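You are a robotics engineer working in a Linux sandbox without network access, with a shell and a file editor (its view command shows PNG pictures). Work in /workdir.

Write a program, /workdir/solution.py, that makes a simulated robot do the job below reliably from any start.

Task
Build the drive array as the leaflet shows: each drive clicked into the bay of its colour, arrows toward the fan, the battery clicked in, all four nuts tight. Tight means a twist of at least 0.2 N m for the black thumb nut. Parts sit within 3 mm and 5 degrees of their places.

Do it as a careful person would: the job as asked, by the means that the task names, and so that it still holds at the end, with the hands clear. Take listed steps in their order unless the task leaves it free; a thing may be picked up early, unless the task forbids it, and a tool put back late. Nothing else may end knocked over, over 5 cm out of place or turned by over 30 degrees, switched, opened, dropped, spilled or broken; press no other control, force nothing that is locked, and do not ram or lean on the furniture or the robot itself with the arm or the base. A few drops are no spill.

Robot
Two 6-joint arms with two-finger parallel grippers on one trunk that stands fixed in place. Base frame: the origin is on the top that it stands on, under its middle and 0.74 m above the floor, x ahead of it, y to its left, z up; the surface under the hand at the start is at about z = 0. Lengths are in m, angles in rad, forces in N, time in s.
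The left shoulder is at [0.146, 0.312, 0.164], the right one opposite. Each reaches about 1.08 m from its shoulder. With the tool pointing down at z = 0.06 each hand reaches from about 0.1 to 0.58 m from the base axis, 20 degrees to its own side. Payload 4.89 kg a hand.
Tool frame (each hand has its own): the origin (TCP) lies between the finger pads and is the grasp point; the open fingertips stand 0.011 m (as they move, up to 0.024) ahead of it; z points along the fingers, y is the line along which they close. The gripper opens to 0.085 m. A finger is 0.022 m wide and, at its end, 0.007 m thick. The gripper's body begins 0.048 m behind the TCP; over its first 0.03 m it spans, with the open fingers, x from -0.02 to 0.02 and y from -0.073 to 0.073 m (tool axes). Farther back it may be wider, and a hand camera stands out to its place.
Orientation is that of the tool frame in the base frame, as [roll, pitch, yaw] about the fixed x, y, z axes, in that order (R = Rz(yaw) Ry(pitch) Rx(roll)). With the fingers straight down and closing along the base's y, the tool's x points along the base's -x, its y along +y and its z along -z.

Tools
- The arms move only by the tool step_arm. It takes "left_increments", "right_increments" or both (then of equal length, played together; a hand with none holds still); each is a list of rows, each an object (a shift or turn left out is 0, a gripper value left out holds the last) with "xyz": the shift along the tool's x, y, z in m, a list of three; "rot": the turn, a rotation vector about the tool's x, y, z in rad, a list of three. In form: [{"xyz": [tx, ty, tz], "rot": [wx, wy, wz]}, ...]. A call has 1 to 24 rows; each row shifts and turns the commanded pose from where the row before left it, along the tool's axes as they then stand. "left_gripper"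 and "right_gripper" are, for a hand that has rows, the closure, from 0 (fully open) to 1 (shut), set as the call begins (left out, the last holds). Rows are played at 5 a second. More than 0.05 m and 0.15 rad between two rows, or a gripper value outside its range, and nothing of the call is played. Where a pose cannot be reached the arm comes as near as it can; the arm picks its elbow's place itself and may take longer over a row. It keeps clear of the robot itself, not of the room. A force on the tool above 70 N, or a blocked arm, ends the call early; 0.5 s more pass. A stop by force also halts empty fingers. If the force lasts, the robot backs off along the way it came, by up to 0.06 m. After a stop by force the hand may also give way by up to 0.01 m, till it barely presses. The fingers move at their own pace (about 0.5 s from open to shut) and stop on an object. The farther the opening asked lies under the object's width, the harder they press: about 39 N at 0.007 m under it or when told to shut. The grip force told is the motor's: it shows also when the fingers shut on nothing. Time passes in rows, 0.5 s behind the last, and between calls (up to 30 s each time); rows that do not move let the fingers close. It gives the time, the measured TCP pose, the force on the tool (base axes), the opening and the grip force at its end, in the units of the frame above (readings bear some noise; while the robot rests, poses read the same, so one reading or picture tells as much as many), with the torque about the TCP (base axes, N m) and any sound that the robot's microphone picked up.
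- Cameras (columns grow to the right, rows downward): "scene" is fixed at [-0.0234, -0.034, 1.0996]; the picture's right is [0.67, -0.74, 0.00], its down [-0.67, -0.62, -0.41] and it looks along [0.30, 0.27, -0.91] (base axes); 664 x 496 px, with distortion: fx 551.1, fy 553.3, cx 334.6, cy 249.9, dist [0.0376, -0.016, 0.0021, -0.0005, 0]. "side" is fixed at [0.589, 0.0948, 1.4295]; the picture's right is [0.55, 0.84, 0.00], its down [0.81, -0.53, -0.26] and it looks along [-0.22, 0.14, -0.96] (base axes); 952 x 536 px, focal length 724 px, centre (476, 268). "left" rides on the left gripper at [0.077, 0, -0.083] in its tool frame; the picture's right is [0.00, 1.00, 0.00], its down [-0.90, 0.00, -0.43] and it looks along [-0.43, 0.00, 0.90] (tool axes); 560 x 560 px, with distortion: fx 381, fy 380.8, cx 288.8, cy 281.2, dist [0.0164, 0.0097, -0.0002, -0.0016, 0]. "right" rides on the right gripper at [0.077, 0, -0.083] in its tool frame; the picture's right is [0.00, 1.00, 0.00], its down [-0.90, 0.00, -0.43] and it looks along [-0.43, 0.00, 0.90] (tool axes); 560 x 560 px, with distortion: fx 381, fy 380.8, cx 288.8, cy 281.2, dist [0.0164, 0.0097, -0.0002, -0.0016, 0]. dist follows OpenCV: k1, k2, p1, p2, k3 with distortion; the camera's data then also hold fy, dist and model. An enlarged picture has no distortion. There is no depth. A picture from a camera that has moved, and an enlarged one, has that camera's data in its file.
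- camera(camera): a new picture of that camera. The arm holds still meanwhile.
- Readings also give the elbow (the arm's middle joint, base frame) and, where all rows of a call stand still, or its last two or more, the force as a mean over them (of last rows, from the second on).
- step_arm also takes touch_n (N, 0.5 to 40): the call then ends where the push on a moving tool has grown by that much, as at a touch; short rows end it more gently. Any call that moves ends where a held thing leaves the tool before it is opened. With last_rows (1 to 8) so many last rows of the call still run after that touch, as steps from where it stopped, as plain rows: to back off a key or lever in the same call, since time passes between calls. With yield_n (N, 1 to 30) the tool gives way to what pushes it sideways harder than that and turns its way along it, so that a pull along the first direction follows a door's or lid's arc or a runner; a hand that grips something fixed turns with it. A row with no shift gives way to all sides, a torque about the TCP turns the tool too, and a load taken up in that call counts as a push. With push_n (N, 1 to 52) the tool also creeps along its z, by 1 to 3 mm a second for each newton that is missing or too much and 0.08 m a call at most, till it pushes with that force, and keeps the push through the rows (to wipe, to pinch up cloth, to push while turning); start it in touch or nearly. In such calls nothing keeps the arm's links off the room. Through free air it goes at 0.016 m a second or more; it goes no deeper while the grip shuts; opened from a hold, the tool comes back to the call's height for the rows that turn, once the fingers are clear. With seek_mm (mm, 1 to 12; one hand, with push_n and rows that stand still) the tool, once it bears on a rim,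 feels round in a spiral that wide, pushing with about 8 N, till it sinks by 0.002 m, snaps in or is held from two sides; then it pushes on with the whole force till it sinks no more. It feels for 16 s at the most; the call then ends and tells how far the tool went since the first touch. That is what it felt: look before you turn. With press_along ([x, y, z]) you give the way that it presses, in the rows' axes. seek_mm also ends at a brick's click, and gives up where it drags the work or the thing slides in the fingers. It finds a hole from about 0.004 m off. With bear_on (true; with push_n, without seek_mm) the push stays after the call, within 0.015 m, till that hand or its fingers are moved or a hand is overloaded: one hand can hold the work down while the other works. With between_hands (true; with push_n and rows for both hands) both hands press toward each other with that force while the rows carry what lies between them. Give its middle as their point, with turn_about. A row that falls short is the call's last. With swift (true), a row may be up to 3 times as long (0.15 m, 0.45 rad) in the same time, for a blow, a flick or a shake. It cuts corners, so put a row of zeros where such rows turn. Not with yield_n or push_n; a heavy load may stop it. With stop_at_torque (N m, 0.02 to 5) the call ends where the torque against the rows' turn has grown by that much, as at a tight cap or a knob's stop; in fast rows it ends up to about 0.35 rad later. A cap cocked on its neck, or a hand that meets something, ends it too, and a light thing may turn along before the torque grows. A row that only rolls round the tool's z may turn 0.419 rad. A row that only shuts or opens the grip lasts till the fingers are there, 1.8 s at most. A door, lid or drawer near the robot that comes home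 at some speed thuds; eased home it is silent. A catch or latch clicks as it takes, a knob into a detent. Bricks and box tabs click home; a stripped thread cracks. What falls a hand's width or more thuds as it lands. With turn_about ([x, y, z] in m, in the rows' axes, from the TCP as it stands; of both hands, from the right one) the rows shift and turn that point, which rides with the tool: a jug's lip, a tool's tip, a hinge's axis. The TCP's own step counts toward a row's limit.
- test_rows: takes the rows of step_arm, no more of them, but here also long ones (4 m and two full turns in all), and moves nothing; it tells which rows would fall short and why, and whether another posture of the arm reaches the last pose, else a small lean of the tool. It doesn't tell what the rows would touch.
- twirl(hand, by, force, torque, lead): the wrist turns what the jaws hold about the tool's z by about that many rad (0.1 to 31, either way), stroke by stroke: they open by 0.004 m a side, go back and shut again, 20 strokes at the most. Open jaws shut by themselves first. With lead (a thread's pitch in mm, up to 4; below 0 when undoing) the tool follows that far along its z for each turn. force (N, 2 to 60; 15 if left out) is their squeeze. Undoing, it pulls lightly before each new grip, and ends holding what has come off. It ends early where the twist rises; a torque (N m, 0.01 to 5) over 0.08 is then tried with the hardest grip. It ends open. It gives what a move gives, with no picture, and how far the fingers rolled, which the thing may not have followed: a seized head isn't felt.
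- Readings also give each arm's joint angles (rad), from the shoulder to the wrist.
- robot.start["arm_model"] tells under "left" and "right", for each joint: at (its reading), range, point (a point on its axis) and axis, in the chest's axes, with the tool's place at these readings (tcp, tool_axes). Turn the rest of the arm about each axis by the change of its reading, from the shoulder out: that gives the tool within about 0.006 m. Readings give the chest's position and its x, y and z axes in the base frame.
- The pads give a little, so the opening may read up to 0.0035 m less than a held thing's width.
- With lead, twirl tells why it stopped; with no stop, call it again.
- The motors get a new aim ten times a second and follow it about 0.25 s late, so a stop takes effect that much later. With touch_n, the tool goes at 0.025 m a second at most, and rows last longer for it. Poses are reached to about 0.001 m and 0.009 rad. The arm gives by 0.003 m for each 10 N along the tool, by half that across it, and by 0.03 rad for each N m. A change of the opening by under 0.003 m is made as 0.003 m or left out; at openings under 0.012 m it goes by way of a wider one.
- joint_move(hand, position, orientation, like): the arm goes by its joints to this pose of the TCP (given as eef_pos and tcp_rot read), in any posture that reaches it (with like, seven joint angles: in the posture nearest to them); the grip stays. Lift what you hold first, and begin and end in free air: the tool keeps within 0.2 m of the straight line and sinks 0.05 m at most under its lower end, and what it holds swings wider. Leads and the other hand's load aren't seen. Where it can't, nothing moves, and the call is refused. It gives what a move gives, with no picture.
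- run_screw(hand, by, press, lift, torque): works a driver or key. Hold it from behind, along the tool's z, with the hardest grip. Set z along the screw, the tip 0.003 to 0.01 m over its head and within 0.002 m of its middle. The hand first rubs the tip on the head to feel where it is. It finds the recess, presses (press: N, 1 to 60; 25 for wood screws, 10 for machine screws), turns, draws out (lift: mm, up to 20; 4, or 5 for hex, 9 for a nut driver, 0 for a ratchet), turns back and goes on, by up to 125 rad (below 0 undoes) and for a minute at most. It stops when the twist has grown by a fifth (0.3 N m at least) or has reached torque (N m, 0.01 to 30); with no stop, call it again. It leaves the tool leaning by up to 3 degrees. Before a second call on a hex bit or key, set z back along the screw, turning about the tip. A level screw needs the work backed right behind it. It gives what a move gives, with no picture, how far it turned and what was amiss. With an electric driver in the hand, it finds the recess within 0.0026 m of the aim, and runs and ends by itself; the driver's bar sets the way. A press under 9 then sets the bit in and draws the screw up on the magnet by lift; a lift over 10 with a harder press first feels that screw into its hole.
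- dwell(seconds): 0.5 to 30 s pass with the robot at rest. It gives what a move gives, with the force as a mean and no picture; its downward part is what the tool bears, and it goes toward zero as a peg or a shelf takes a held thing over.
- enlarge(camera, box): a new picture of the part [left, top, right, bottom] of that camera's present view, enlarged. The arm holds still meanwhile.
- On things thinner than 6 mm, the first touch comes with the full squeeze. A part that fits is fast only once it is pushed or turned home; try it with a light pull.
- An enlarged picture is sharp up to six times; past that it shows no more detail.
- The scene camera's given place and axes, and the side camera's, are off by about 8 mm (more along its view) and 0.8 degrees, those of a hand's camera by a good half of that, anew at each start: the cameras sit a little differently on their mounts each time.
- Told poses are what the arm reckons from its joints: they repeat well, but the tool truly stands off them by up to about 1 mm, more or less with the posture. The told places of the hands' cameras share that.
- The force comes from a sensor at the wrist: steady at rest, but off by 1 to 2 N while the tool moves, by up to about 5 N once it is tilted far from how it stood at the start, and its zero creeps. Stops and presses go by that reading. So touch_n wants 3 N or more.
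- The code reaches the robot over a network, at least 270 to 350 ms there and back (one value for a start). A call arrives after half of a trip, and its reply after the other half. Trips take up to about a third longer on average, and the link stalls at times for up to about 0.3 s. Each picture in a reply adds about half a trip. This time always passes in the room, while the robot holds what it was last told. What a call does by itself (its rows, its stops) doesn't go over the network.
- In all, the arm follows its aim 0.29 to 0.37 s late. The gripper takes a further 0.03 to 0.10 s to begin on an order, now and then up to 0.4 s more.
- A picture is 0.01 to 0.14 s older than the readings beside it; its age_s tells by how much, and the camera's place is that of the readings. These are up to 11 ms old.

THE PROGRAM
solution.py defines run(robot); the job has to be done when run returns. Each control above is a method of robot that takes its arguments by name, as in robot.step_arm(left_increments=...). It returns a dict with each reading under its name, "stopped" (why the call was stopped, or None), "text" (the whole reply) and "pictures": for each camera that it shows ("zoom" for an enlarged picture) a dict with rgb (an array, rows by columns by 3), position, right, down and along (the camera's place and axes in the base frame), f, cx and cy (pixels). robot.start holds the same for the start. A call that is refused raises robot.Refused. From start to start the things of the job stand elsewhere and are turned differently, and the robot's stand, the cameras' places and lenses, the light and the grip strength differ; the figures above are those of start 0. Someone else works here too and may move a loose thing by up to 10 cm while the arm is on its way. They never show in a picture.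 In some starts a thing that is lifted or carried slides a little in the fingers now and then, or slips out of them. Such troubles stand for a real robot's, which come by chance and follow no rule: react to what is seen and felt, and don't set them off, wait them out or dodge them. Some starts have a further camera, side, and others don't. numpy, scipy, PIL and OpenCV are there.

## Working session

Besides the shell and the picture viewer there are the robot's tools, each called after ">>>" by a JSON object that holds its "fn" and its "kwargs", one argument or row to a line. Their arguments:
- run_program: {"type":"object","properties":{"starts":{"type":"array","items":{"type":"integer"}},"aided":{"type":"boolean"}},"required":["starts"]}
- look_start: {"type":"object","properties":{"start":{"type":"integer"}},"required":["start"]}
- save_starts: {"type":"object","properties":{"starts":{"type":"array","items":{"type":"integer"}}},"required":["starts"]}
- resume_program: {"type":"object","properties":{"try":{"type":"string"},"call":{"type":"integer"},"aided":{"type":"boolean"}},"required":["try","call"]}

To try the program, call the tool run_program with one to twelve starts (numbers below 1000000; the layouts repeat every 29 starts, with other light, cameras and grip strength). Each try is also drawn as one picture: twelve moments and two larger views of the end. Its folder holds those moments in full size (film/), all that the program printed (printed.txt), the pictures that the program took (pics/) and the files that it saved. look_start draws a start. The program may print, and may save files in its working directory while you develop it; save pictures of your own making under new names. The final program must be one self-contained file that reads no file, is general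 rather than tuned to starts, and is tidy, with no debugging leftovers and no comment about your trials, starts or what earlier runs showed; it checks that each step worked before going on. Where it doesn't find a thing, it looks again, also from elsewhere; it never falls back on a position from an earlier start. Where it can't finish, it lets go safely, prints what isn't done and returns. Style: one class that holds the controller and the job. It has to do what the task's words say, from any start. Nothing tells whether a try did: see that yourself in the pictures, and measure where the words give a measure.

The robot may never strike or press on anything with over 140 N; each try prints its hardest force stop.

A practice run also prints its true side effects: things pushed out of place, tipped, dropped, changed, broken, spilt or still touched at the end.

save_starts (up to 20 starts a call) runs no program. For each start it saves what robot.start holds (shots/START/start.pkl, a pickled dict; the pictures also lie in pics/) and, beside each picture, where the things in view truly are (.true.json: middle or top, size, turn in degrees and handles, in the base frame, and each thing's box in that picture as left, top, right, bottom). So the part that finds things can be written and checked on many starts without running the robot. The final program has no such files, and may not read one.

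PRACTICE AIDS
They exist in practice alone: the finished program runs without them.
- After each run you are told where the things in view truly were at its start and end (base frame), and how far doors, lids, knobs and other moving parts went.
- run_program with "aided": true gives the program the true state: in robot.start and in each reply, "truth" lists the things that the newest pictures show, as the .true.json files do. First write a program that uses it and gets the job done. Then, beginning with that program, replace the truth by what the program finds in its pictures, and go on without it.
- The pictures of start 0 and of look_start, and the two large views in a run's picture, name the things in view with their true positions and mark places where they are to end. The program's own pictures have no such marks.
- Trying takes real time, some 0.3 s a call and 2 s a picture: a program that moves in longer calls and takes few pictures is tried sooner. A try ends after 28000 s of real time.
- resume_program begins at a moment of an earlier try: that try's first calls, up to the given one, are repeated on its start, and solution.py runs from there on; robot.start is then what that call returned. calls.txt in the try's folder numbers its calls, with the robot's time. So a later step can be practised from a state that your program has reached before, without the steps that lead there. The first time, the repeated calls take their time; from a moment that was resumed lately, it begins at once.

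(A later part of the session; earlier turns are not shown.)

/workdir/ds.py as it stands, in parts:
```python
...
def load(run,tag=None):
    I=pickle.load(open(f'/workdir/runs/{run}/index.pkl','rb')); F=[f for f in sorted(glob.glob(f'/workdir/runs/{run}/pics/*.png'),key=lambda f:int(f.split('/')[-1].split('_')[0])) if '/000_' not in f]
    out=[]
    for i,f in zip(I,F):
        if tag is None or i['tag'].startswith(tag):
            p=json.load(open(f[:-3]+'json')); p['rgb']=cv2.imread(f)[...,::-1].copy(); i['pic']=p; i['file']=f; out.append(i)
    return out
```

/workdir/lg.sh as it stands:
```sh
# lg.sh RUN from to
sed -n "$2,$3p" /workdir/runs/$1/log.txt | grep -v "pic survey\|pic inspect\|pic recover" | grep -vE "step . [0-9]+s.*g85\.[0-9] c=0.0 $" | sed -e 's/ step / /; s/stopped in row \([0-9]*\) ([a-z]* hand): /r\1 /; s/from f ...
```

View /workdir/v/ps.png

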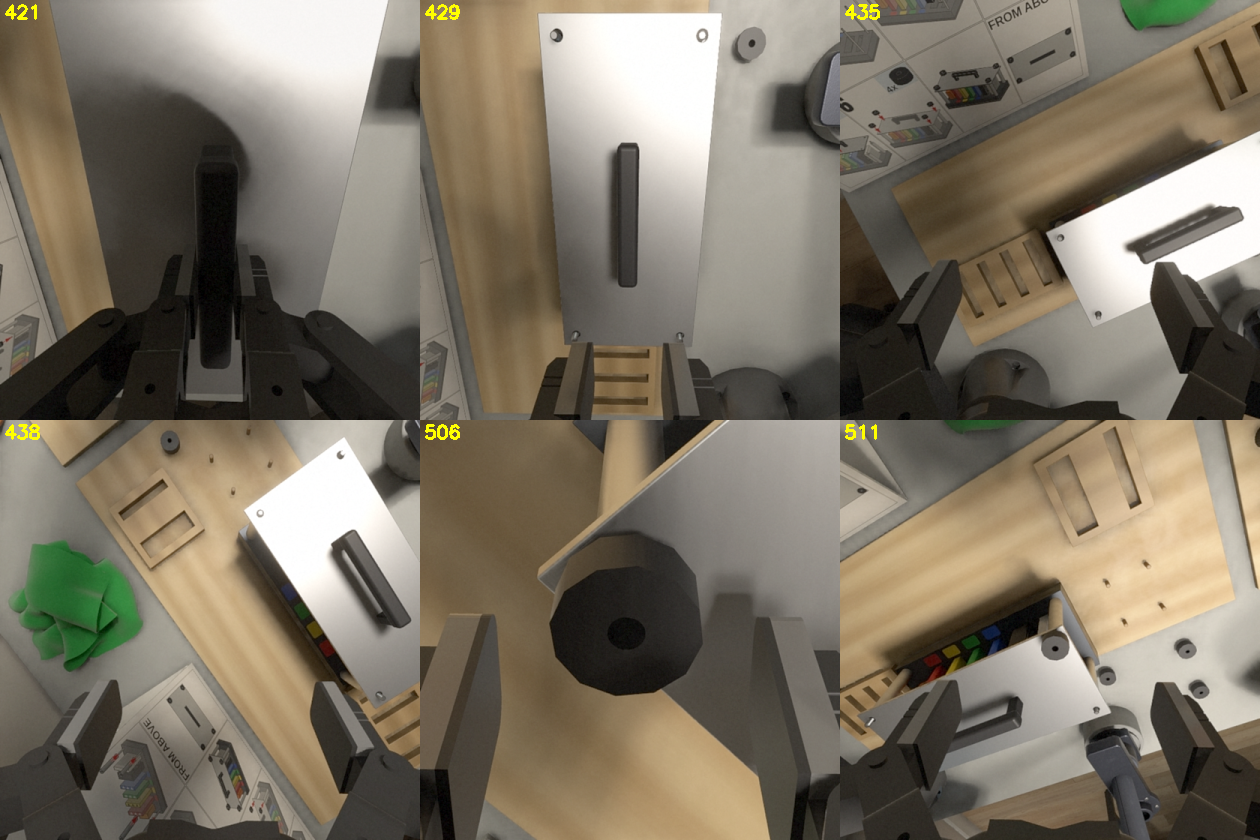

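```bash
cd /workdir && bash lg.sh 010_start4 477 497 330 | grep -v " pic  \["; grep -n "===== install\|===== turn_up\|PRINT" runs/010_start0/log.txt | cut -c1-90 | sed -n '12,26p'; grep -n "70 N\|force on the tool\|leant" runs/010_start0/log.txt | cut -c1-400; python - <<'EOF'
import pickle,glob,cv2,numpy as np
run='010_start4';I=pickle.load(open(f'/workdir/runs/{run}/index.pkl','rb'))
F=[f for f in sorted(glob.glob(f'/workdir/runs/{run}/pics/*.png'),key=lambda f:int(f.split('/')[-1].split('_')[0])) if '/000_' not in f]
M={i['n']:f for i,f in zip(I,F)}; im=cv2.imread(M[429])
c=[(181,47),(376,47),(208,449),(347,449)]
cv2.imwrite('v/ps.png',np.hstack([cv2.resize(im[y-20:y+20,x-20:x+20],None,fx=8,fy=8,interpolation=cv2.INTER_CUBIC) for x,y in c]))
EOF
```

```text
===== install plate [376.8 89.1 10.9] y0.0 t0.3
WAY right cost 0.05 gap 28 grip [-0.0 -0.0 42.9] y90.0 t0.0 take [376.9 89.0 53.9] y90.0 t0.3 put [226.8 89.7 174.9] y90.0 t0.1
  fit track_chassis chassis 0.82 [227.3 89.3 44.6] y-0.1 t0.1 d [0.3 -0.2 0.2]
404 R 715s [374.1 87.5 246.1] [0.9 0.2 -89.9] F [0.6 0.8 -0.3] g27.5 c=0.67
405 pic take plate [119, 0, 475, 355]
  fit take plate plate 0.79 [377.6 89.4 10.3] y-0.1 t0.3 d [0.8 0.3 -0.6]
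406 R 718s [380.4 90.5 89.0] [0.7 0.0 -90.0] F [-0.0 0.9 -0.4] g27.5
407 R 720s [377.3 90.0 87.9] [0.2 -0.1 -90.0] F [-0.4 0.7 0.3] g27.5
408 R 721s [376.5 88.4 88.0] [-0.0 0.8 -90.0] F [0.1 0.4 -0.5] g27.5
409 R 724s [377.3 88.9 52.9] [-0.0 0.8 -90.0] F [0.1 0.7 -0.5] g27.5 touch_n=5
410 R 726s [377.3 88.9 53.2] [-0.0 0.8 -90.0] F [0.3 0.9 0.9] g16.0 c=1.0
411 R 727s [377.0 88.3 87.9] [-0.0 0.8 -90.0] F [-0.5 1.0 -4.6] g16.0
413 R 731s [224.1 87.9 209.6] [1.3 0.4 -90.1] F [-1.1 0.3 -4.4] g16.0
414 pic enter plate/measure [0, 0, 560, 560]
  fit measure plate 0.73 [224.4 89.0 167.1] y-0.1 t1.3 d [0.2 0.6 -1.8]
INHAND [-0.6 -0.2 42.2] y-90.0 t179.9 moved [-0.6 -0.2 -0.7]
GOAL [227.2 89.4 132.1] y-0.1 t0.1
415 R 734s [228.0 89.0 195.5] [-0.1 -0.4 -90.1] F [-0.2 0.7 -4.2] g16.0
416 R 735s [226.8 88.6 195.4] [-0.1 -0.4 -90.1] F [-0.3 0.0 -4.0] g16.0
414:===== install plate [427.6 240.6 13.1] y-0.1 t0.4
485:===== install nut [137.5 -1.6 7.6] y173.3 t0.4
533:===== install nut [458.5 -123.9 14.4] y26.6 t128.1
535:===== turn_up nut [458.5 -123.9 14.4] y26.6 t128.1
546:PRINT nut: the fingers did not get hold of it
565:===== install nut [74.5 229.3 7.5] y-97.8 t0.9
626:PRINT nut: it has come off its post
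665:===== install nut [459.2 -124.1 14.3] y-81.0 t129.5
667:===== turn_up nut [459.2 -124.1 14.3] y-81.0 t129.5
679:PRINT nut: the fingers did not get hold of it
698:===== install nut [360.0 115.4 16.9] y163.3 t179.7
700:===== turn_up nut [360.0 115.4 16.9] y163.3 t179.7
710:PRINT nut: the fingers did not get hold of it
729:===== install nut [465.5 -121.7 13.1] y-46.4 t148.3
731:===== turn_up nut [465.5 -121.7 13.1] y-46.4 t148.3
370:314 step L 556s [230.4 119.6 169.1] [-0.7 0.2 -135.4] F [-0.8 0.5 6.1] g5.9  stops so far: 1, the hardest at 70 N | stopped in row 5 (left hand): the force on the tool passed its limit at 70 N (the readings are from after the stop); the commanded pose is now the measured one
371:315 step L 557s [230.4 119.6 169.2] [-0.7 0.2 -135.4] F [0.1 0.8 -0.3] g5.9  stops so far: 1, the hardest at 70 N
372:316 step L 560s [230.1 119.9 157.5] [-0.7 0.2 -135.4] F [-0.8 0.6 0.6] g5.9 touch_n=12 stops so far: 1, the hardest at 70 N | stopped in row 7 (left hand): TOUCH
373:317 step L 561s [229.7 120.7 202.4] [-0.3 0.1 -135.3] F [-0.6 1.1 0.5] g28.1 c=0.67 stops so far: 1, the hardest at 70 N
380:322 step L 570s [309.9 49.5 147.7] [0.0 8.0 -68.1] F [0.3 -0.7 -0.2] g28.1 c=0.67 stops so far: 1, the hardest at 70 N
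383:324 step L 572s [310.9 47.4 131.7] [0.5 8.1 -67.5] F [-0.1 -0.3 -0.1] g28.1  stops so far: 1, the hardest at 70 N
384:325 step L 575s [310.8 47.4 96.9] [0.5 8.2 -67.6] F [0.5 -0.3 -0.1] g28.1 touch_n=5 stops so far: 1, the hardest at 70 N
385:326 step L 577s [310.8 47.4 97.0] [0.5 8.2 -67.6] F [0.2 0.2 0.3] g14.8 c=1.0 stops so far: 1, the hardest at 70 N
386:327 step L 578s [310.9 47.4 131.4] [0.5 8.1 -67.5] F [-0.7 -0.1 -0.9] g14.8  stops so far: 1, the hardest at 70 N
387:329 step L 584s [230.5 363.9 272.0] [0.1 7.9 0.1] F [-0.1 0.2 -0.8] g14.8  stops so far: 1, the hardest at 70 N
394:331 step L 586s [230.3 363.0 237.6] [-0.6 7.4 -0.5] F [0.1 0.6 -0.4] g14.8  stops so far: 1, the hardest at 70 N
395:332 step L 588s [231.1 362.0 237.7] [0.5 7.7 0.1] F [-0.1 0.5 -0.1] g14.8  stops so far: 1, the hardest at 70 N
396:333 step L 591s [231.0 362.2 222.8] [0.4 7.8 0.1] F [-0.7 0.1 1.0] g14.8 touch_n=4 stops so far: 1, the hardest at 70 N
397:334 step L 592s [231.4 362.2 222.8] [0.5 7.7 0.1] F [0.1 0.3 0.7] g14.8 touch_n=15 stops so far: 1, the hardest at 70 N | stopped in row 3 (left hand): TOUCH
398:335 step L 594s [232.0 362.2 222.6] [0.4 7.7 0.1] F [0.0 0.3 0.7] g14.8 touch_n=15 stops so far: 1, the hardest at 70 N | stopped in row 3 (left hand): TOUCH
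399:336 step L 596s [232.0 362.2 222.6] [0.4 7.7 0.1] F [-0.2 0.1 -0.1] g14.8  stops so far: 1, the hardest at 70 N
400:337 step L 598s [232.0 362.2 222.6] [0.4 7.7 0.1] F [-0.3 0.2 -0.3] g22.6 c=0.73 stops so far: 1, the hardest at 70 N
401:338 step L 599s [231.5 361.9 282.8] [0.4 7.7 0.1] F [-0.8 -0.5 -0.1] g22.6  stops so far: 1, the hardest at 70 N
406:340 step L 602s [231.5 361.9 282.7] [0.4 7.7 0.1] F [-0.6 -0.4 -0.9] g0.0 c=1.0 stops so far: 1, the hardest at 70 N
407:341 step L 604s [232.4 362.8 169.3] [0.4 7.9 0.1] F [-3.4 -0.4 10.9] g0.0  stops so far: 1, the hardest at 70 N
408:342 step L 606s [232.6 362.9 169.4] [0.4 7.7 0.1] F [0.7 0.2 1.4] g0.0 touch_n=12 stops so far: 1, the hardest at 70 N | stopped in row 3 (left hand): TOUCH
409:343 step L 608s [231.6 363.6 214.1] [0.4 7.7 0.1] F [-0.5 -0.1 0.1] g28.1 c=0.67 stops so far: 1, the hardest at 70 N
416:348 step L 616s [270.1 289.4 291.3] [-0.9 -2.0 174.6] F [0.1 -0.2 -0.3] g85.0 c=0.0 stops so far: 1, the hardest at 70 N
417:349 step L 620s [276.8 242.0 324.0] [-0.1 -0.1 89.9] F [0.0 0.3 -0.9] g85.0 c=0.0 stops so far: 1, the hardest at 70 N
420:352 step L 623s [426.1 242.7 246.2] [-0.5 0.2 90.4] F [0.9 -0.0 -0.8] g28.1 c=0.67 stops so far: 1, the hardest at 70 N
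423:354 step L 626s [429.0 239.1 87.8] [-0.7 -0.2 89.9] F [0.7 0.0 -1.0] g28.1  stops so far: 1, the hardest at 70 N
424:355 step L 628s [427.8 240.3 87.8] [-0.7 -0.2 89.9] F [-0.1 0.0 -0.9] g28.1  stops so far: 1, the hardest at 70 N
425:356 step L 630s [428.5 239.7 87.6] [0.1 -0.2 89.9] F [-0.7 -0.6 -0.7] g28.1  stops so far: 1, the hardest at 70 N
426:357 step L 632s [428.6 239.6 52.5] [0.1 -0.2 89.9] F [-0.1 -0.1 -0.3] g28.1 touch_n=5 stops so far: 1, the hardest at 70 N
427:358 step L 634s [428.4 239.6 52.6] [-0.0 -0.2 90.0] F [-0.9 -0.1 0.2] g16.0 c=1.0 stops so far: 1, the hardest at 70 N
428:359 step L 636s [428.1 239.7 87.9] [0.1 -0.2 89.9] F [0.4 -0.2 -3.9] g16.0  stops so far: 1, the hardest at 70 N
429:361 step L 640s [277.8 241.9 209.1] [-0.3 0.2 90.3] F [-0.9 0.3 -5.1] g16.0  stops so far: 1, the hardest at 70 N
434:363 step L 642s [279.5 241.1 193.9] [0.7 -0.9 89.8] F [-0.2 0.0 -4.3] g16.0  stops so far: 1, the hardest at 70 N
435:364 step L 644s [278.3 240.4 193.9] [0.4 -0.6 89.9] F [0.1 0.3 -4.1] g16.0  stops so far: 1, the hardest at 70 N
436:365 step L 646s [278.3 242.0 193.8] [-0.3 0.2 89.9] F [-0.1 -0.3 -4.5] g16.0  stops so far: 1, the hardest at 70 N
437:366 step L 648s [277.9 242.1 189.3] [-0.2 -0.1 89.9] F [0.0 -0.3 -2.8] g16.0 touch_n=4 stops so far: 1, the hardest at 70 N | stopped in row 5 (left hand): TOUCH
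438:367 step L 649s [277.8 242.3 201.6] [-0.3 0.2 89.9] F [-0.3 -0.5 -4.6] g16.0  stops so far: 1, the hardest at 70 N
439:368 step L 650s [278.5 242.8 208.4] [-0.0 -0.2 90.4] F [0.1 0.1 -4.3] g16.0  stops so far: 1, the hardest at 70 N
444:370 step L 653s [277.9 242.0 193.9] [-0.8 0.1 89.9] F [0.1 -0.2 -4.6] g16.0  stops so far: 1, the hardest at 70 N
445:371 step L 654s [278.1 242.2 189.6] [-0.7 0.0 89.9] F [0.7 0.1 -3.1] g16.0 touch_n=4 stops so far: 1, the hardest at 70 N | stopped in row 5 (left hand): TOUCH
446:372 step L 661s [277.8 240.6 174.1] [-0.3 0.7 90.1] F [-0.5 -0.7 2.1] g15.6 push_n=9 seek_mm=4 the left tool went since the first touch: [-0.0004, -0.0015, -0.0151] | stops so far: 1, the hardest at 70 N | stopped in row 3 (left hand): it sank and bears again, or is held from two sides; the commanded pose is now the measured one
447:373 step L 662s [278.0 240.4 174.1] [-0.3 0.7 90.1] F [-0.9 1.1 3.7] g15.6 touch_n=15 stops so far: 1, the hardest at 70 N
448:374 step L 664s [277.8 240.5 174.6] [-0.3 0.7 90.1] F [0.4 0.3 -4.6] g15.6  stops so far: 1, the hardest at 70 N
449:375 step L 666s [277.8 240.5 174.5] [-0.3 0.7 90.1] F [-0.1 0.5 -1.3] g23.0 c=0.73 stops so far: 1, the hardest at 70 N
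450:376 step L 668s [277.6 239.9 374.5] [-0.3 0.7 90.1] F [-0.5 0.2 -0.3] g23.0  stops so far: 1, the hardest at 70 N
454:379 step L 674s [473.2 525.8 346.0] [-0.1 -19.9 -165.4] F [0.3 0.1 -1.1] g85.0 c=0.0 stops so far: 1, the hardest at 70 N
456:382 step L 677s [473.3 313.0 346.5] [0.1 -20.0 165.4] F [-0.5 -1.4 -0.8] g85.0 c=0.0 stops so far: 1, the hardest at 70 N
458:385 step L 680s [460.3 109.4 346.6] [0.1 -20.1 142.2] F [-0.4 -1.7 -0.5] g85.0 c=0.0 stops so far: 1, the hardest at 70 N
460:388 step L 684s [448.3 -82.3 346.0] [0.2 -20.1 127.4] F [-0.7 -1.4 -0.3] g85.0 c=0.0 stops so far: 1, the hardest at 70 N
462:391 step L 689s [465.5 -147.6 346.5] [-0.0 -20.0 -149.9] F [0.3 -0.2 -0.8] g85.0 c=0.0 stops so far: 1, the hardest at 70 N
465:395 step L 693s [242.5 -167.7 346.6] [0.2 -19.7 -168.9] F [-0.4 0.5 -0.9] g85.0 c=0.0 stops so far: 1, the hardest at 70 N
467:398 step L 698s [195.7 -93.5 346.9] [-0.0 -20.0 104.3] F [-0.7 -1.0 -0.2] g85.0 c=0.0 stops so far: 1, the hardest at 70 N
469:401 step L 701s [205.9 89.8 346.8] [-0.2 -20.0 113.4] F [-0.2 -0.6 -0.8] g85.0 c=0.0 stops so far: 1, the hardest at 70 N
471:404 step L 705s [231.2 290.7 346.4] [0.1 -20.0 143.0] F [-0.4 0.2 -1.3] g85.0 c=0.0 stops so far: 1, the hardest at 70 N
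473:407 step L 712s [264.7 398.2 323.4] [-0.0 14.7 -52.9] F [-0.3 -0.8 -0.5] g85.0 c=0.0 stops so far: 1, the hardest at 70 N
477:410 step L 719s [150.0 2.7 118.5] [0.1 3.0 -168.1] F [-0.4 -0.6 -0.8] g85.0 c=0.0 stops so far: 1, the hardest at 70 N
479:413 step L 724s [140.4 -12.3 118.6] [0.1 2.9 100.5] F [-0.0 -0.1 -0.4] g85.0 c=0.0 stops so far: 1, the hardest at 70 N
481:416 step L 729s [126.4 -3.2 118.8] [-0.1 3.2 9.0] F [0.0 -0.3 -0.4] g85.0 c=0.0 stops so far: 1, the hardest at 70 N
487:421 step L 737s [138.3 -2.2 77.7] [0.1 -0.6 113.5] F [-0.3 0.2 0.1] g38.2 c=0.55 stops so far: 1, the hardest at 70 N
490:423 step L 739s [137.1 -0.8 60.9] [0.2 0.6 113.0] F [0.3 -0.4 -0.2] g38.2  stops so far: 1, the hardest at 70 N
491:424 step L 741s [137.2 -2.4 60.7] [-0.5 -0.7 113.0] F [0.1 0.1 0.1] g38.2  stops so far: 1, the hardest at 70 N
492:425 step L 742s [137.6 -1.4 61.1] [-0.3 0.5 113.0] F [0.8 -0.7 -0.1] g38.2  stops so far: 1, the hardest at 70 N
493:426 step L 745s [137.7 -1.5 25.9] [-0.3 0.5 113.0] F [0.6 0.3 -0.2] g38.2 touch_n=5 stops so far: 1, the hardest at 70 N
494:427 step L 747s [137.7 -1.5 25.9] [-0.3 0.5 113.0] F [0.5 0.2 -0.1] g25.4 c=1.0 stops so far: 1, the hardest at 70 N
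495:428 step L 749s [137.6 -1.2 60.7] [-0.3 0.4 113.0] F [0.1 0.5 -0.5] g25.4  stops so far: 1, the hardest at 70 N
496:430 step L 752s [228.1 117.8 212.0] [-0.0 -0.1 135.0] F [0.3 -0.5 -0.8] g25.4  stops so far: 1, the hardest at 70 N
502:432 step L 755s [227.4 118.8 176.2] [-0.5 0.5 135.0] F [0.3 -0.6 -0.4] g25.4  stops so far: 1, the hardest at 70 N
503:433 step L 757s [227.1 118.4 165.7] [-0.3 0.4 135.0] F [-3.3 -1.6 0.4] g25.4 touch_n=4 stops so far: 1, the hardest at 70 N | stopped in row 7 (left hand): TOUCH
504:434 twir L 786s [227.6 118.0 164.7] [-0.3 1.5 151.1] F [-0.1 -0.2 -0.8] g37.8 by=6 lead=1.0 torque=0.3 stops so far: 1, the hardest at 70 N | fingers rolled: 6.004 | strokes: 4
505:435 step L 787s [227.2 118.1 184.6] [-0.3 1.5 151.1] F [-0.1 -0.1 -0.5] g41.0 c=0.53 stops so far: 1, the hardest at 70 N
509:437 step L 790s [228.6 118.9 166.7] [-0.5 -0.6 151.1] F [0.1 -0.6 -0.1] g41.0  stops so far: 1, the hardest at 70 N
510:438 step L 791s [229.3 118.2 166.5] [0.3 0.2 151.1] F [0.4 0.1 -0.0] g41.0  stops so far: 1, the hardest at 70 N
511:439 step L 793s [227.8 118.2 166.6] [-0.6 0.5 151.1] F [0.5 0.2 -0.2] g41.0  stops so far: 1, the hardest at 70 N
512:440 twir L 858s [226.6 118.6 163.1] [0.4 -0.8 -9.6] F [0.6 0.3 -0.1] g37.8 by=25 lead=1.0 torque=0.3 stops so far: 1, the hardest at 70 N | fingers rolled: 18.5 | strokes: 7
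513:441 step L 860s [226.6 118.7 183.9] [0.4 -0.8 -9.6] F [0.5 -0.3 -0.4] g41.3 c=0.53 stops so far: 1, the hardest at 70 N
517:443 step L 862s [227.4 119.2 163.2] [-0.8 -0.5 -9.1] F [1.2 -0.5 -0.9] g41.3  stops so far: 1, the hardest at 70 N
518:444 twir L 930s [227.2 118.9 161.5] [0.7 0.8 160.1] F [1.6 -0.1 -0.4] g38.2 by=25 lead=1.0 torque=0.3 stops so far: 1, the hardest at 70 N | fingers rolled: 13.404 | strokes: 7 | stopped: the twist at the wrist rose to the torque asked for
519:445 step L 932s [227.2 118.8 181.7] [0.7 0.8 160.1] F [0.9 0.6 -0.7] g41.3 c=0.53 stops so far: 1, the hardest at 70 N
523:447 step L 934s [226.7 119.0 221.4] [0.7 0.8 160.1] F [0.8 0.4 0.3] g41.3  stops so far: 1, the hardest at 70 N
525:449 step L 938s [465.1 -119.3 118.8] [-0.1 3.0 -142.7] F [1.8 -0.5 -0.7] g85.0 c=0.0 stops so far: 1, the hardest at 70 N
527:452 step L 943s [462.9 -136.1 118.6] [0.1 3.2 125.9] F [1.4 -0.2 -0.9] g85.0 c=0.0 stops so far: 1, the hardest at 70 N
529:455 step L 948s [446.4 -133.3 118.2] [-0.0 3.3 34.3] F [1.6 -0.1 -1.0] g85.0 c=0.0 stops so far: 1, the hardest at 70 N
538:460 step L 955s [434.3 -124.9 89.5] [-16.9 -9.4 79.6] F [1.6 0.1 -1.1] g38.2 c=0.55 stops so far: 1, the hardest at 70 N
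541:462 step L 957s [439.0 -125.1 73.6] [-17.3 -9.1 79.6] F [1.4 0.1 -0.5] g38.2  stops so far: 1, the hardest at 70 N
542:463 step L 959s [438.9 -125.2 73.5] [-17.9 -9.9 79.7] F [1.8 -0.6 -0.6] g38.2  stops so far: 1, the hardest at 70 N
543:464 step L 962s [448.7 -127.7 39.8] [-17.9 -9.9 79.7] F [1.5 -0.6 -0.4] g38.2 touch_n=5 stops so far: 1, the hardest at 70 N
544:465 step L 964s [448.5 -128.4 42.6] [-18.0 -9.9 79.7] F [0.1 0.1 4.4] g21.5 c=1.0 stops so far: 1, the hardest at 70 N
545:466 step L 966s [448.8 -128.0 42.4] [-17.9 -9.9 79.7] F [2.0 -0.3 -0.2] g38.2 c=0.55 stops so far: 1, the hardest at 70 N
548:467 step L 968s [437.2 -124.6 77.8] [-17.9 -9.9 79.7] F [1.1 0.1 -0.9] g38.2  stops so far: 1, the hardest at 70 N
549:469 step L 971s [504.9 -93.2 298.5] [-0.3 2.9 34.4] F [0.7 0.2 -0.1] g85.0 c=0.0 stops so far: 1, the hardest at 70 N
551:472 step L 976s [424.3 -78.6 298.6] [0.2 3.0 125.9] F [1.5 -0.1 -0.6] g85.0 c=0.0 stops so far: 1, the hardest at 70 N
553:475 step L 981s [412.5 -159.7 298.3] [0.1 2.7 -142.2] F [0.8 0.2 -0.2] g85.0 c=0.0 stops so far: 1, the hardest at 70 N
557:478 step L 986s [66.3 228.2 117.3] [0.2 14.5 -173.4] F [1.7 -0.1 -1.3] g85.0 c=0.0 stops so far: 1, the hardest at 70 N
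559:481 step L 992s [78.7 190.0 110.6] [0.1 -11.3 94.8] F [1.3 -0.7 -0.5] g85.0 c=0.0 stops so far: 1, the hardest at 70 N
561:484 step L 997s [38.2 227.2 111.1] [0.0 -11.5 2.7] F [1.3 0.0 -0.4] g85.0 c=0.0 stops so far: 1, the hardest at 70 N
566:487 step L 1004s [16.2 262.7 585.2] [0.2 0.1 128.2] F [0.6 0.3 -0.5] g85.0  stops so far: 1, the hardest at 70 N
568:491 step R 1012s [74.1 229.2 76.2] [-1.3 0.0 -97.7] F [0.2 1.1 0.5] g37.8 c=0.55 stops so far: 1, the hardest at 70 N
569:492 step R 1013s [73.9 229.4 76.3] [-1.3 0.0 -97.7] F [0.2 1.0 0.5] g37.8 c=0.55 stops so far: 1, the hardest at 70 N
572:494 step R 1015s [74.7 228.6 62.7] [-1.3 0.7 -97.7] F [0.3 1.1 0.2] g37.8  stops so far: 1, the hardest at 70 N
< truncated lines 134-234 >
... g37.4 c=0.55 stops so far: 1, the hardest at 70 N
794:687 step L 1403s [428.8 159.8 70.2] [-0.6 0.3 114.3] F [1.7 0.6 0.1] g37.4  stops so far: 1, the hardest at 70 N
795:688 step L 1406s [429.1 159.6 35.3] [-0.6 0.3 114.3] F [1.7 0.3 0.2] g37.4 touch_n=5 stops so far: 1, the hardest at 70 N
796:689 step L 1408s [429.0 159.6 35.3] [-0.6 0.3 114.3] F [1.8 0.3 0.1] g27.3 c=1.0 stops so far: 1, the hardest at 70 N
797:690 step L 1409s [428.7 160.1 70.4] [-0.6 0.3 114.3] F [1.2 0.5 -0.6] g27.3  stops so far: 1, the hardest at 70 N
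798:692 step L 1413s [329.0 362.1 209.7] [0.4 -0.3 180.0] F [1.0 0.5 -0.2] g27.3  stops so far: 1, the hardest at 70 N
804:694 step L 1415s [328.5 364.4 177.0] [0.1 0.0 180.0] F [1.6 0.2 -0.0] g27.3  stops so far: 1, the hardest at 70 N
805:695 step L 1417s [328.3 365.9 177.1] [0.8 0.6 -180.0] F [1.5 -0.0 0.1] g27.3  stops so far: 1, the hardest at 70 N
806:696 step L 1419s [328.4 364.3 176.0] [-0.3 0.3 180.0] F [1.4 0.8 -0.3] g27.3  stops so far: 1, the hardest at 70 N
807:697 step L 1421s [328.4 364.7 165.7] [-0.2 0.3 180.0] F [2.2 1.4 -2.6] g26.9 touch_n=4 stops so far: 1, the hardest at 70 N | stopped in row 7 (left hand): TOUCH
808:698 twir L 1449s [327.7 364.7 167.7] [-0.1 0.7 -164.0] F [1.9 0.0 0.1] g39.8 by=6 lead=1.0 torque=0.3 stops so far: 1, the hardest at 70 N | fingers rolled: 6.004 | strokes: 4
809:699 step L 1451s [327.5 364.8 187.5] [-0.1 0.7 -164.0] F [1.1 0.0 -0.3] g39.8 c=0.53 stops so far: 1, the hardest at 70 N
813:701 step L 1453s [328.7 364.0 166.4] [-0.1 -0.4 -164.0] F [1.9 0.8 0.1] g39.8  stops so far: 1, the hardest at 70 N
814:702 step L 1455s [328.7 365.6 167.5] [-0.1 -0.4 -164.0] F [1.2 0.2 0.2] g39.8  stops so far: 1, the hardest at 70 N
815:703 twir L 1518s [327.9 364.8 165.1] [-0.1 -0.1 45.9] F [1.8 0.2 -0.4] g41.0 by=25 lead=1.0 torque=0.3 stops so far: 1, the hardest at 70 N | fingers rolled: 18.326 | strokes: 7
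816:704 step L 1519s [328.0 364.9 185.1] [-0.1 -0.1 45.9] F [1.5 -0.1 0.5] g41.0 c=0.53 stops so far: 1, the hardest at 70 N
820:706 step L 1522s [328.0 365.2 164.2] [-0.5 0.1 45.9] F [1.9 0.5 -0.2] g41.0  stops so far: 1, the hardest at 70 N
821:707 twir L 1583s [328.0 364.8 161.9] [0.6 0.3 45.6] F [1.3 -0.2 -0.3] g41.0 by=25 lead=1.0 torque=0.3 stops so far: 1, the hardest at 70 N | fingers rolled: 15.708 | strokes: 6
822:708 step L 1584s [327.8 364.5 181.5] [0.6 0.3 45.6] F [1.0 -0.2 0.1] g41.0 c=0.53 stops so far: 1, the hardest at 70 N
826:710 step L 1587s [328.8 365.1 162.2] [0.1 -0.2 45.6] F [1.9 0.2 -0.4] g41.0  stops so far: 1, the hardest at 70 N
827:711 twir L 1610s [328.4 365.1 162.1] [-0.1 0.2 -139.4] F [1.4 0.7 0.6] g40.2 by=25 lead=1.0 torque=0.3 stops so far: 1, the hardest at 70 N | fingers rolled: 0.785 | strokes: 2 | stopped: the twist at the wrist rose to the torque asked for
828:712 step L 1612s [328.1 365.2 181.8] [-0.1 0.2 -139.4] F [1.4 -0.3 0.3] g40.2 c=0.53 stops so far: 1, the hardest at 70 N
832:714 step L 1614s [328.2 365.2 222.0] [-0.1 0.2 -139.4] F [1.1 -0.1 1.0] g40.2  stops so far: 1, the hardest at 70 N
834:716 step L 1619s [371.6 -104.8 121.9] [-0.1 2.8 -148.9] F [1.2 -0.6 0.4] g84.6 c=0.0 stops so far: 1, the hardest at 70 N
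836:719 step L 1624s [368.3 -121.9 121.3] [0.2 2.9 119.6] F [1.4 0.5 0.1] g85.0 c=0.0 stops so far: 1, the hardest at 70 N
838:722 step L 1629s [351.9 -116.7 121.4] [0.2 3.0 27.9] F [0.9 -0.1 0.0] g85.0 c=0.0 stops so far: 1, the hardest at 70 N
849:724 step L 1633s [352.0 -116.7 161.3] [0.2 3.0 28.0] F [0.8 0.5 0.0] g85.0  stops so far: 1, the hardest at 70 N
850:726 step L 1636s [411.1 -82.4 297.6] [0.2 3.0 28.0] F [1.2 1.0 0.4] g84.6 c=0.0 stops so far: 1, the hardest at 70 N
852:729 step L 1641s [332.1 -59.8 297.6] [0.2 2.9 119.7] F [1.4 0.5 0.5] g85.0 c=0.0 stops so far: 1, the hardest at 70 N
854:732 step L 1646s [312.4 -139.0 297.8] [-0.1 2.8 -148.7] F [1.0 0.2 0.2] g84.6 c=0.0 stops so far: 1, the hardest at 70 N
858:735 step L 1649s [467.0 -266.4 121.4] [-0.2 2.8 -148.3] F [1.5 -0.7 0.0] g85.0 c=0.0 stops so far: 1, the hardest at 70 N
860:738 step L 1654s [462.1 -282.8 121.0] [0.2 2.8 119.6] F [1.5 0.4 0.3] g85.0 c=0.0 stops so far: 1, the hardest at 70 N
862:741 step L 1659s [446.2 -278.7 121.3] [0.2 3.1 28.3] F [1.1 0.6 0.1] g85.0 c=0.0 stops so far: 1, the hardest at 70 N
867:744 step L 1664s [348.5 -115.8 117.1] [0.2 3.1 27.8] F [0.8 0.9 -0.0] g84.6 c=0.0 stops so far: 1, the hardest at 70 N
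869:747 step L 1668s [364.8 -120.8 117.2] [0.2 3.2 119.5] F [1.1 0.5 0.6] g85.0 c=0.0 stops so far: 1, the hardest at 70 N
871:750 step L 1673s [369.4 -104.6 117.6] [-0.0 2.8 -149.0] F [1.2 -0.3 0.4] g85.0 c=0.0 stops so far: 1, the hardest at 70 N
882:752 step L 1678s [370.0 -104.9 157.4] [0.1 2.8 -149.0] F [1.2 0.4 0.5] g85.0  stops so far: 1, the hardest at 70 N
883:754 step L 1681s [312.4 -138.8 297.2] [-0.0 2.8 -149.0] F [0.8 0.2 0.3] g85.0 c=0.0 stops so far: 1, the hardest at 70 N
885:757 step L 1686s [332.8 -59.9 297.4] [0.4 2.8 119.6] F [1.3 0.1 0.1] g84.6 c=0.0 stops so far: 1, the hardest at 70 N
887:760 step L 1691s [411.3 -82.7 296.7] [-0.1 3.1 28.2] F [1.4 0.2 0.6] g84.6 c=0.0 stops so far: 1, the hardest at 70 N
891:763 step L 1694s [348.3 -115.7 117.8] [0.1 3.1 27.6] F [1.2 0.1 -0.1] g85.0 c=0.0 stops so far: 1, the hardest at 70 N
893:766 step L 1699s [364.6 -120.6 117.4] [0.0 2.8 119.6] F [1.3 0.6 0.2] g84.6 c=0.0 stops so far: 1, the hardest at 70 N
895:769 step L 1704s [369.4 -104.9 117.5] [-0.0 2.8 -149.0] F [0.8 0.1 0.3] g85.0 c=0.0 stops so far: 1, the hardest at 70 N
906:771 step L 1709s [369.4 -105.1 157.1] [-0.0 2.8 -149.0] F [1.2 0.1 0.9] g85.0  stops so far: 1, the hardest at 70 N
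907:773 step L 1712s [311.7 -138.9 297.0] [-0.0 2.8 -149.0] F [0.7 0.8 1.0] g84.6 c=0.0 stops so far: 1, the hardest at 70 N
909:776 step L 1716s [332.7 -60.3 298.0] [0.4 2.7 119.5] F [1.1 0.4 0.3] g85.0 c=0.0 stops so far: 1, the hardest at 70 N
911:779 step L 1721s [410.9 -82.4 297.5] [0.1 2.9 28.0] F [1.1 0.6 0.8] g85.0 c=0.0 stops so far: 1, the hardest at 70 N
915:782 step L 1725s [348.2 -115.1 117.4] [0.2 3.3 27.6] F [0.8 0.1 0.3] g85.0 c=0.0 stops so far: 1, the hardest at 70 N
917:785 step L 1730s [364.2 -120.3 117.3] [0.2 2.9 119.5] F [1.3 0.1 0.6] g85.0 c=0.0 stops so far: 1, the hardest at 70 N
919:788 step L 1735s [369.2 -104.3 116.6] [-0.2 3.1 -148.9] F [1.3 0.3 0.6] g85.0 c=0.0 stops so far: 1, the hardest at 70 N
930:790 step L 1740s [369.5 -104.5 157.4] [-0.2 3.1 -148.9] F [0.9 0.3 0.6] g85.0  stops so far: 1, the hardest at 70 N
931:792 step L 1742s [311.8 -138.8 297.4] [-0.2 3.1 -148.9] F [0.8 0.8 1.1] g85.0 c=0.0 stops so far: 1, the hardest at 70 N
933:795 step L 1747s [332.8 -59.5 297.4] [0.1 2.9 119.6] F [1.2 0.3 0.2] g85.0 c=0.0 stops so far: 1, the hardest at 70 N
935:798 step L 1752s [410.7 -82.3 297.2] [0.3 3.3 28.2] F [1.6 0.7 0.7] g84.6 c=0.0 stops so far: 1, the hardest at 70 N
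939:801 step L 1756s [348.8 -115.2 117.1] [0.2 3.3 27.8] F [1.0 0.3 0.4] g85.0 c=0.0 stops so far: 1, the hardest at 70 N
941:804 step L 1761s [364.0 -120.1 117.4] [-0.1 3.0 119.7] F [1.2 0.9 0.7] g84.6 c=0.0 stops so far: 1, the hardest at 70 N
943:807 step L 1766s [369.9 -104.5 116.9] [0.0 3.0 -149.0] F [1.1 0.4 0.3] g84.6 c=0.0 stops so far: 1, the hardest at 70 N
954:809 step L 1771s [369.7 -104.5 157.0] [0.0 3.0 -149.0] F [0.7 1.4 0.9] g85.0  stops so far: 1, the hardest at 70 N
955:811 step L 1773s [311.6 -138.7 296.6] [0.0 3.0 -149.0] F [0.7 0.5 1.0] g84.6 c=0.0 stops so far: 1, the hardest at 70 N
957:814 step L 1778s [331.4 -59.7 297.4] [0.2 2.9 119.6] F [1.2 0.7 0.7] g84.6 c=0.0 stops so far: 1, the hardest at 70 N
959:817 step L 1783s [410.9 -83.4 297.0] [0.1 3.1 27.9] F [1.2 0.2 0.6] g84.6 c=0.0 stops so far: 1, the hardest at 70 N
963:820 step L 1787s [348.2 -116.1 117.4] [0.4 3.1 27.5] F [0.9 0.2 0.8] g85.0 c=0.0 stops so far: 1, the hardest at 70 N
965:823 step L 1792s [364.2 -121.0 117.5] [0.1 2.8 119.5] F [0.7 0.9 0.6] g84.6 c=0.0 stops so far: 1, the hardest at 70 N
967:826 step L 1796s [369.2 -104.9 117.0] [-0.0 2.8 -149.1] F [0.8 0.4 1.1] g85.0 c=0.0 stops so far: 1, the hardest at 70 N
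978:828 step L 1802s [369.3 -105.1 157.4] [-0.0 2.7 -149.1] F [0.9 0.6 0.9] g85.0  stops so far: 1, the hardest at 70 N
979:830 step L 1804s [312.4 -139.3 297.3] [-0.2 2.8 -149.2] F [0.6 0.7 1.3] g85.0 c=0.0 stops so far: 1, the hardest at 70 N
981:833 step L 1809s [331.5 -60.3 297.6] [0.2 2.9 119.8] F [0.9 0.7 0.3] g85.0 c=0.0 stops so far: 1, the hardest at 70 N
983:836 step L 1814s [411.7 -83.8 297.6] [0.3 3.0 28.0] F [1.3 0.2 0.7] g85.0 c=0.0 stops so far: 1, the hardest at 70 N
987:839 step L 1818s [348.2 -116.4 117.1] [0.2 2.9 27.5] F [1.1 0.1 0.1] g84.6 c=0.0 stops so far: 1, the hardest at 70 N
989:842 step L 1823s [364.5 -121.4 117.4] [-0.2 2.9 119.5] F [1.4 0.9 0.7] g85.0 c=0.0 stops so far: 1, the hardest at 70 N
991:845 step L 1828s [369.4 -105.3 116.8] [-0.2 3.1 -149.1] F [1.1 0.3 0.9] g85.0 c=0.0 stops so far: 1, the hardest at 70 N
1002:847 step L 1833s [369.6 -105.5 157.0] [-0.2 3.1 -149.1] F [0.8 0.6 0.9] g84.6  stops so far: 1, the hardest at 70 N
1003:849 step L 1835s [311.9 -140.1 297.7] [-0.2 3.1 -149.1] F [1.0 0.3 1.0] g85.0 c=0.0 stops so far: 1, the hardest at 70 N
1005:852 step L 1840s [332.2 -60.8 297.7] [-0.2 2.8 119.6] F [1.4 0.9 0.6] g85.0 c=0.0 stops so far: 1, the hardest at 70 N
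1007:855 step L 1845s [410.5 -84.2 297.3] [0.2 2.9 28.1] F [1.2 0.8 1.1] g85.0 c=0.0 stops so far: 1, the hardest at 70 N
1011:858 step L 1849s [348.3 -116.3 117.2] [0.4 3.0 27.7] F [1.2 0.1 -0.2] g85.0 c=0.0 stops so far: 1, the hardest at 70 N
1013:861 step L 1854s [364.3 -121.9 117.4] [0.0 2.9 119.5] F [1.2 0.3 0.3] g85.0 c=0.0 stops so far: 1, the hardest at 70 N
1015:864 step L 1858s [369.4 -104.6 117.6] [-0.1 3.2 -148.9] F [1.2 0.2 0.9] g85.0 c=0.0 stops so far: 1, the hardest at 70 N
1026:866 step L 1864s [369.5 -104.7 157.1] [-0.1 3.1 -148.9] F [1.3 0.6 0.9] g84.6  stops so far: 1, the hardest at 70 N
1027:868 step L 1867s [311.9 -140.7 297.8] [-0.1 3.2 -148.9] F [1.2 0.8 0.8] g85.0 c=0.0 stops so far: 1, the hardest at 70 N
1029:871 step L 1872s [332.2 -61.6 297.8] [0.1 2.6 119.6] F [1.2 0.6 0.6] g84.6 c=0.0 stops so far: 1, the hardest at 70 N
1031:874 step L 1876s [411.1 -84.8 297.1] [0.4 3.3 28.1] F [0.4 0.8 0.7] g84.6 c=0.0 stops so far: 1, the hardest at 70 N
1035:877 step L 1880s [347.9 -117.2 117.1] [0.2 3.2 27.6] F [1.7 0.2 0.3] g85.0 c=0.0 stops so far: 1, the hardest at 70 N
1037:880 step L 1885s [364.5 -121.6 117.2] [-0.1 2.8 119.6] F [1.3 1.1 1.1] g84.6 c=0.0 stops so far: 1, the hardest at 70 N
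1039:883 step L 1890s [369.5 -106.2 117.2] [-0.4 3.0 -148.9] F [1.1 0.0 0.9] g85.0 c=0.0 stops so far: 1, the hardest at 70 N
1050:885 step L 1896s [369.6 -106.1 157.1] [-0.4 3.0 -148.9] F [1.3 0.3 1.0] g85.0  stops so far: 1, the hardest at 70 N
1051:887 step L 1898s [311.7 -141.2 297.8] [-0.3 3.0 -148.9] F [0.9 0.5 1.4] g84.6 c=0.0 stops so far: 1, the hardest at 70 N
1053:890 step L 1903s [333.0 -61.6 297.7] [0.3 2.6 119.6] F [1.2 0.2 1.1] g84.6 c=0.0 stops so far: 1, the hardest at 70 N
1055:893 step L 1908s [411.3 -84.9 297.2] [0.5 3.0 28.0] F [1.2 0.6 1.3] g84.6 c=0.0 stops so far: 1, the hardest at 70 N
1059:896 step L 1912s [348.1 -117.2 117.4] [0.4 2.9 27.5] F [1.3 0.1 1.0] g84.6 c=0.0 stops so far: 1, the hardest at 70 N
1061:899 step L 1917s [364.3 -122.0 117.5] [-0.1 2.6 119.5] F [1.5 0.5 0.9] g85.0 c=0.0 stops so far: 1, the hardest at 70 N
1063:902 step L 1922s [369.6 -104.7 117.7] [-0.4 3.0 -149.1] F [1.7 0.3 0.9] g85.0 c=0.0 stops so far: 1, the hardest at 70 N
1074:904 step L 1928s [369.7 -105.0 157.3] [-0.4 3.0 -149.1] F [1.3 0.4 1.2] g84.6  stops so far: 1, the hardest at 70 N
1075:906 step L 1930s [312.0 -140.5 297.5] [-0.4 3.0 -149.1] F [1.2 0.4 1.6] g85.0 c=0.0 stops so far: 1, the hardest at 70 N
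1077:909 step L 1935s [333.0 -62.0 297.5] [0.2 2.4 119.4] F [1.7 0.7 0.9] g84.6 c=0.0 stops so far: 1, the hardest at 70 N
1079:912 step L 1940s [410.8 -84.7 297.7] [0.5 3.1 28.0] F [1.2 0.9 1.0] g85.0 c=0.0 stops so far: 1, the hardest at 70 N
1083:915 step L 1944s [348.2 -116.6 116.9] [0.4 3.0 27.5] F [2.6 -0.1 0.3] g84.6 c=0.0 stops so far: 1, the hardest at 70 N
1085:918 step L 1949s [364.1 -121.4 117.1] [-0.1 2.7 119.5] F [2.1 0.6 1.0] g85.0 c=0.0 stops so far: 1, the hardest at 70 N
1087:921 step L 1954s [369.3 -104.9 117.1] [-0.4 3.0 -149.1] F [1.7 0.2 0.8] g84.6 c=0.0 stops so far: 1, the hardest at 70 N
1098:923 step L 1959s [369.2 -105.0 157.2] [-0.4 3.0 -149.1] F [1.7 0.4 0.5] g84.6  stops so far: 1, the hardest at 70 N
1099:925 step L 1962s [312.0 -141.1 297.5] [-0.4 3.0 -149.1] F [1.3 0.5 1.2] g84.6 c=0.0 stops so far: 1, the hardest at 70 N
1101:928 step L 1967s [331.6 -61.7 297.9] [0.2 2.3 119.5] F [2.3 0.5 0.5] g85.0 c=0.0 stops so far: 1, the hardest at 70 N
1103:931 step L 1972s [410.6 -84.7 297.6] [0.5 3.2 28.0] F [1.4 0.2 0.7] g85.0 c=0.0 stops so far: 1, the hardest at 70 N
1107:934 step L 1975s [348.0 -116.7 117.3] [0.4 3.1 27.5] F [1.8 0.1 0.1] g84.6 c=0.0 stops so far: 1, the hardest at 70 N
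1109:937 step L 1980s [364.6 -122.0 117.3] [-0.1 2.4 119.5] F [1.7 0.7 0.8] g84.6 c=0.0 stops so far: 1, the hardest at 70 N
1111:940 step L 1985s [369.2 -104.9 117.4] [-0.5 3.0 -148.9] F [1.6 0.1 0.7] g84.6 c=0.0 stops so far: 1, the hardest at 70 N
1119:945 step L 1992s [378.4 -103.8 81.4] [-11.4 -27.6 -114.4] F [2.3 1.2 0.7] g38.2 c=0.55 stops so far: 1, the hardest at 70 N
1122:947 step L 1995s [374.7 -101.1 67.8] [-11.6 -28.0 -114.3] F [2.5 0.9 0.2] g38.2  stops so far: 1, the hardest at 70 N
1123:948 step L 1996s [376.1 -102.6 67.7] [-11.6 -28.0 -114.3] F [2.5 1.3 0.8] g38.2  stops so far: 1, the hardest at 70 N
1124:949 step L 1998s [375.1 -101.3 67.3] [-10.5 -28.4 -114.3] F [2.4 1.5 1.0] g38.2  stops so far: 1, the hardest at 70 N
1125:950 step L 2001s [369.5 -98.3 32.4] [-10.5 -28.4 -114.3] F [2.4 1.4 0.7] g38.2 touch_n=5 stops so far: 1, the hardest at 70 N
1126:951 step L 2003s [369.5 -98.3 32.6] [-10.6 -28.4 -114.3] F [2.1 1.7 1.0] g26.9 c=1.0 stops so far: 1, the hardest at 70 N
1127:952 step L 2004s [369.8 -98.8 68.4] [-10.5 -28.4 -114.3] F [2.5 1.2 0.1] g26.9  stops so far: 1, the hardest at 70 N
1128:954 step L 2008s [428.1 179.2 71.8] [-0.4 -44.7 -90.0] F [3.9 3.1 -0.2] g0.0  stops so far: 1, the hardest at 70 N | stopped in row 11 (left hand): the held thing left the tool; the commanded pose is now the measured one
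1131:955 step L 2009s [428.1 179.3 112.1] [-0.4 -44.7 -90.0] F [3.1 2.7 0.1] g0.0  stops so far: 1, the hardest at 70 N
1132:957 step L 2013s [395.8 110.7 298.3] [0.1 3.0 -123.5] F [0.9 0.7 0.8] g85.0 c=0.0 stops so far: 1, the hardest at 70 N
1134:960 step L 2018s [380.8 191.9 298.1] [0.1 2.8 144.6] F [1.6 1.1 0.9] g85.0 c=0.0 stops so far: 1, the hardest at 70 N
1136:963 step L 2023s [462.4 204.2 298.3] [-0.2 3.1 52.9] F [1.8 0.6 1.2] g85.0 c=0.0 stops so far: 1, the hardest at 70 N
1140:965 step L 2025s [462.0 204.1 377.9] [-0.2 3.1 53.0] F [1.2 0.8 1.2] g85.0  stops so far: 1, the hardest at 70 N
```

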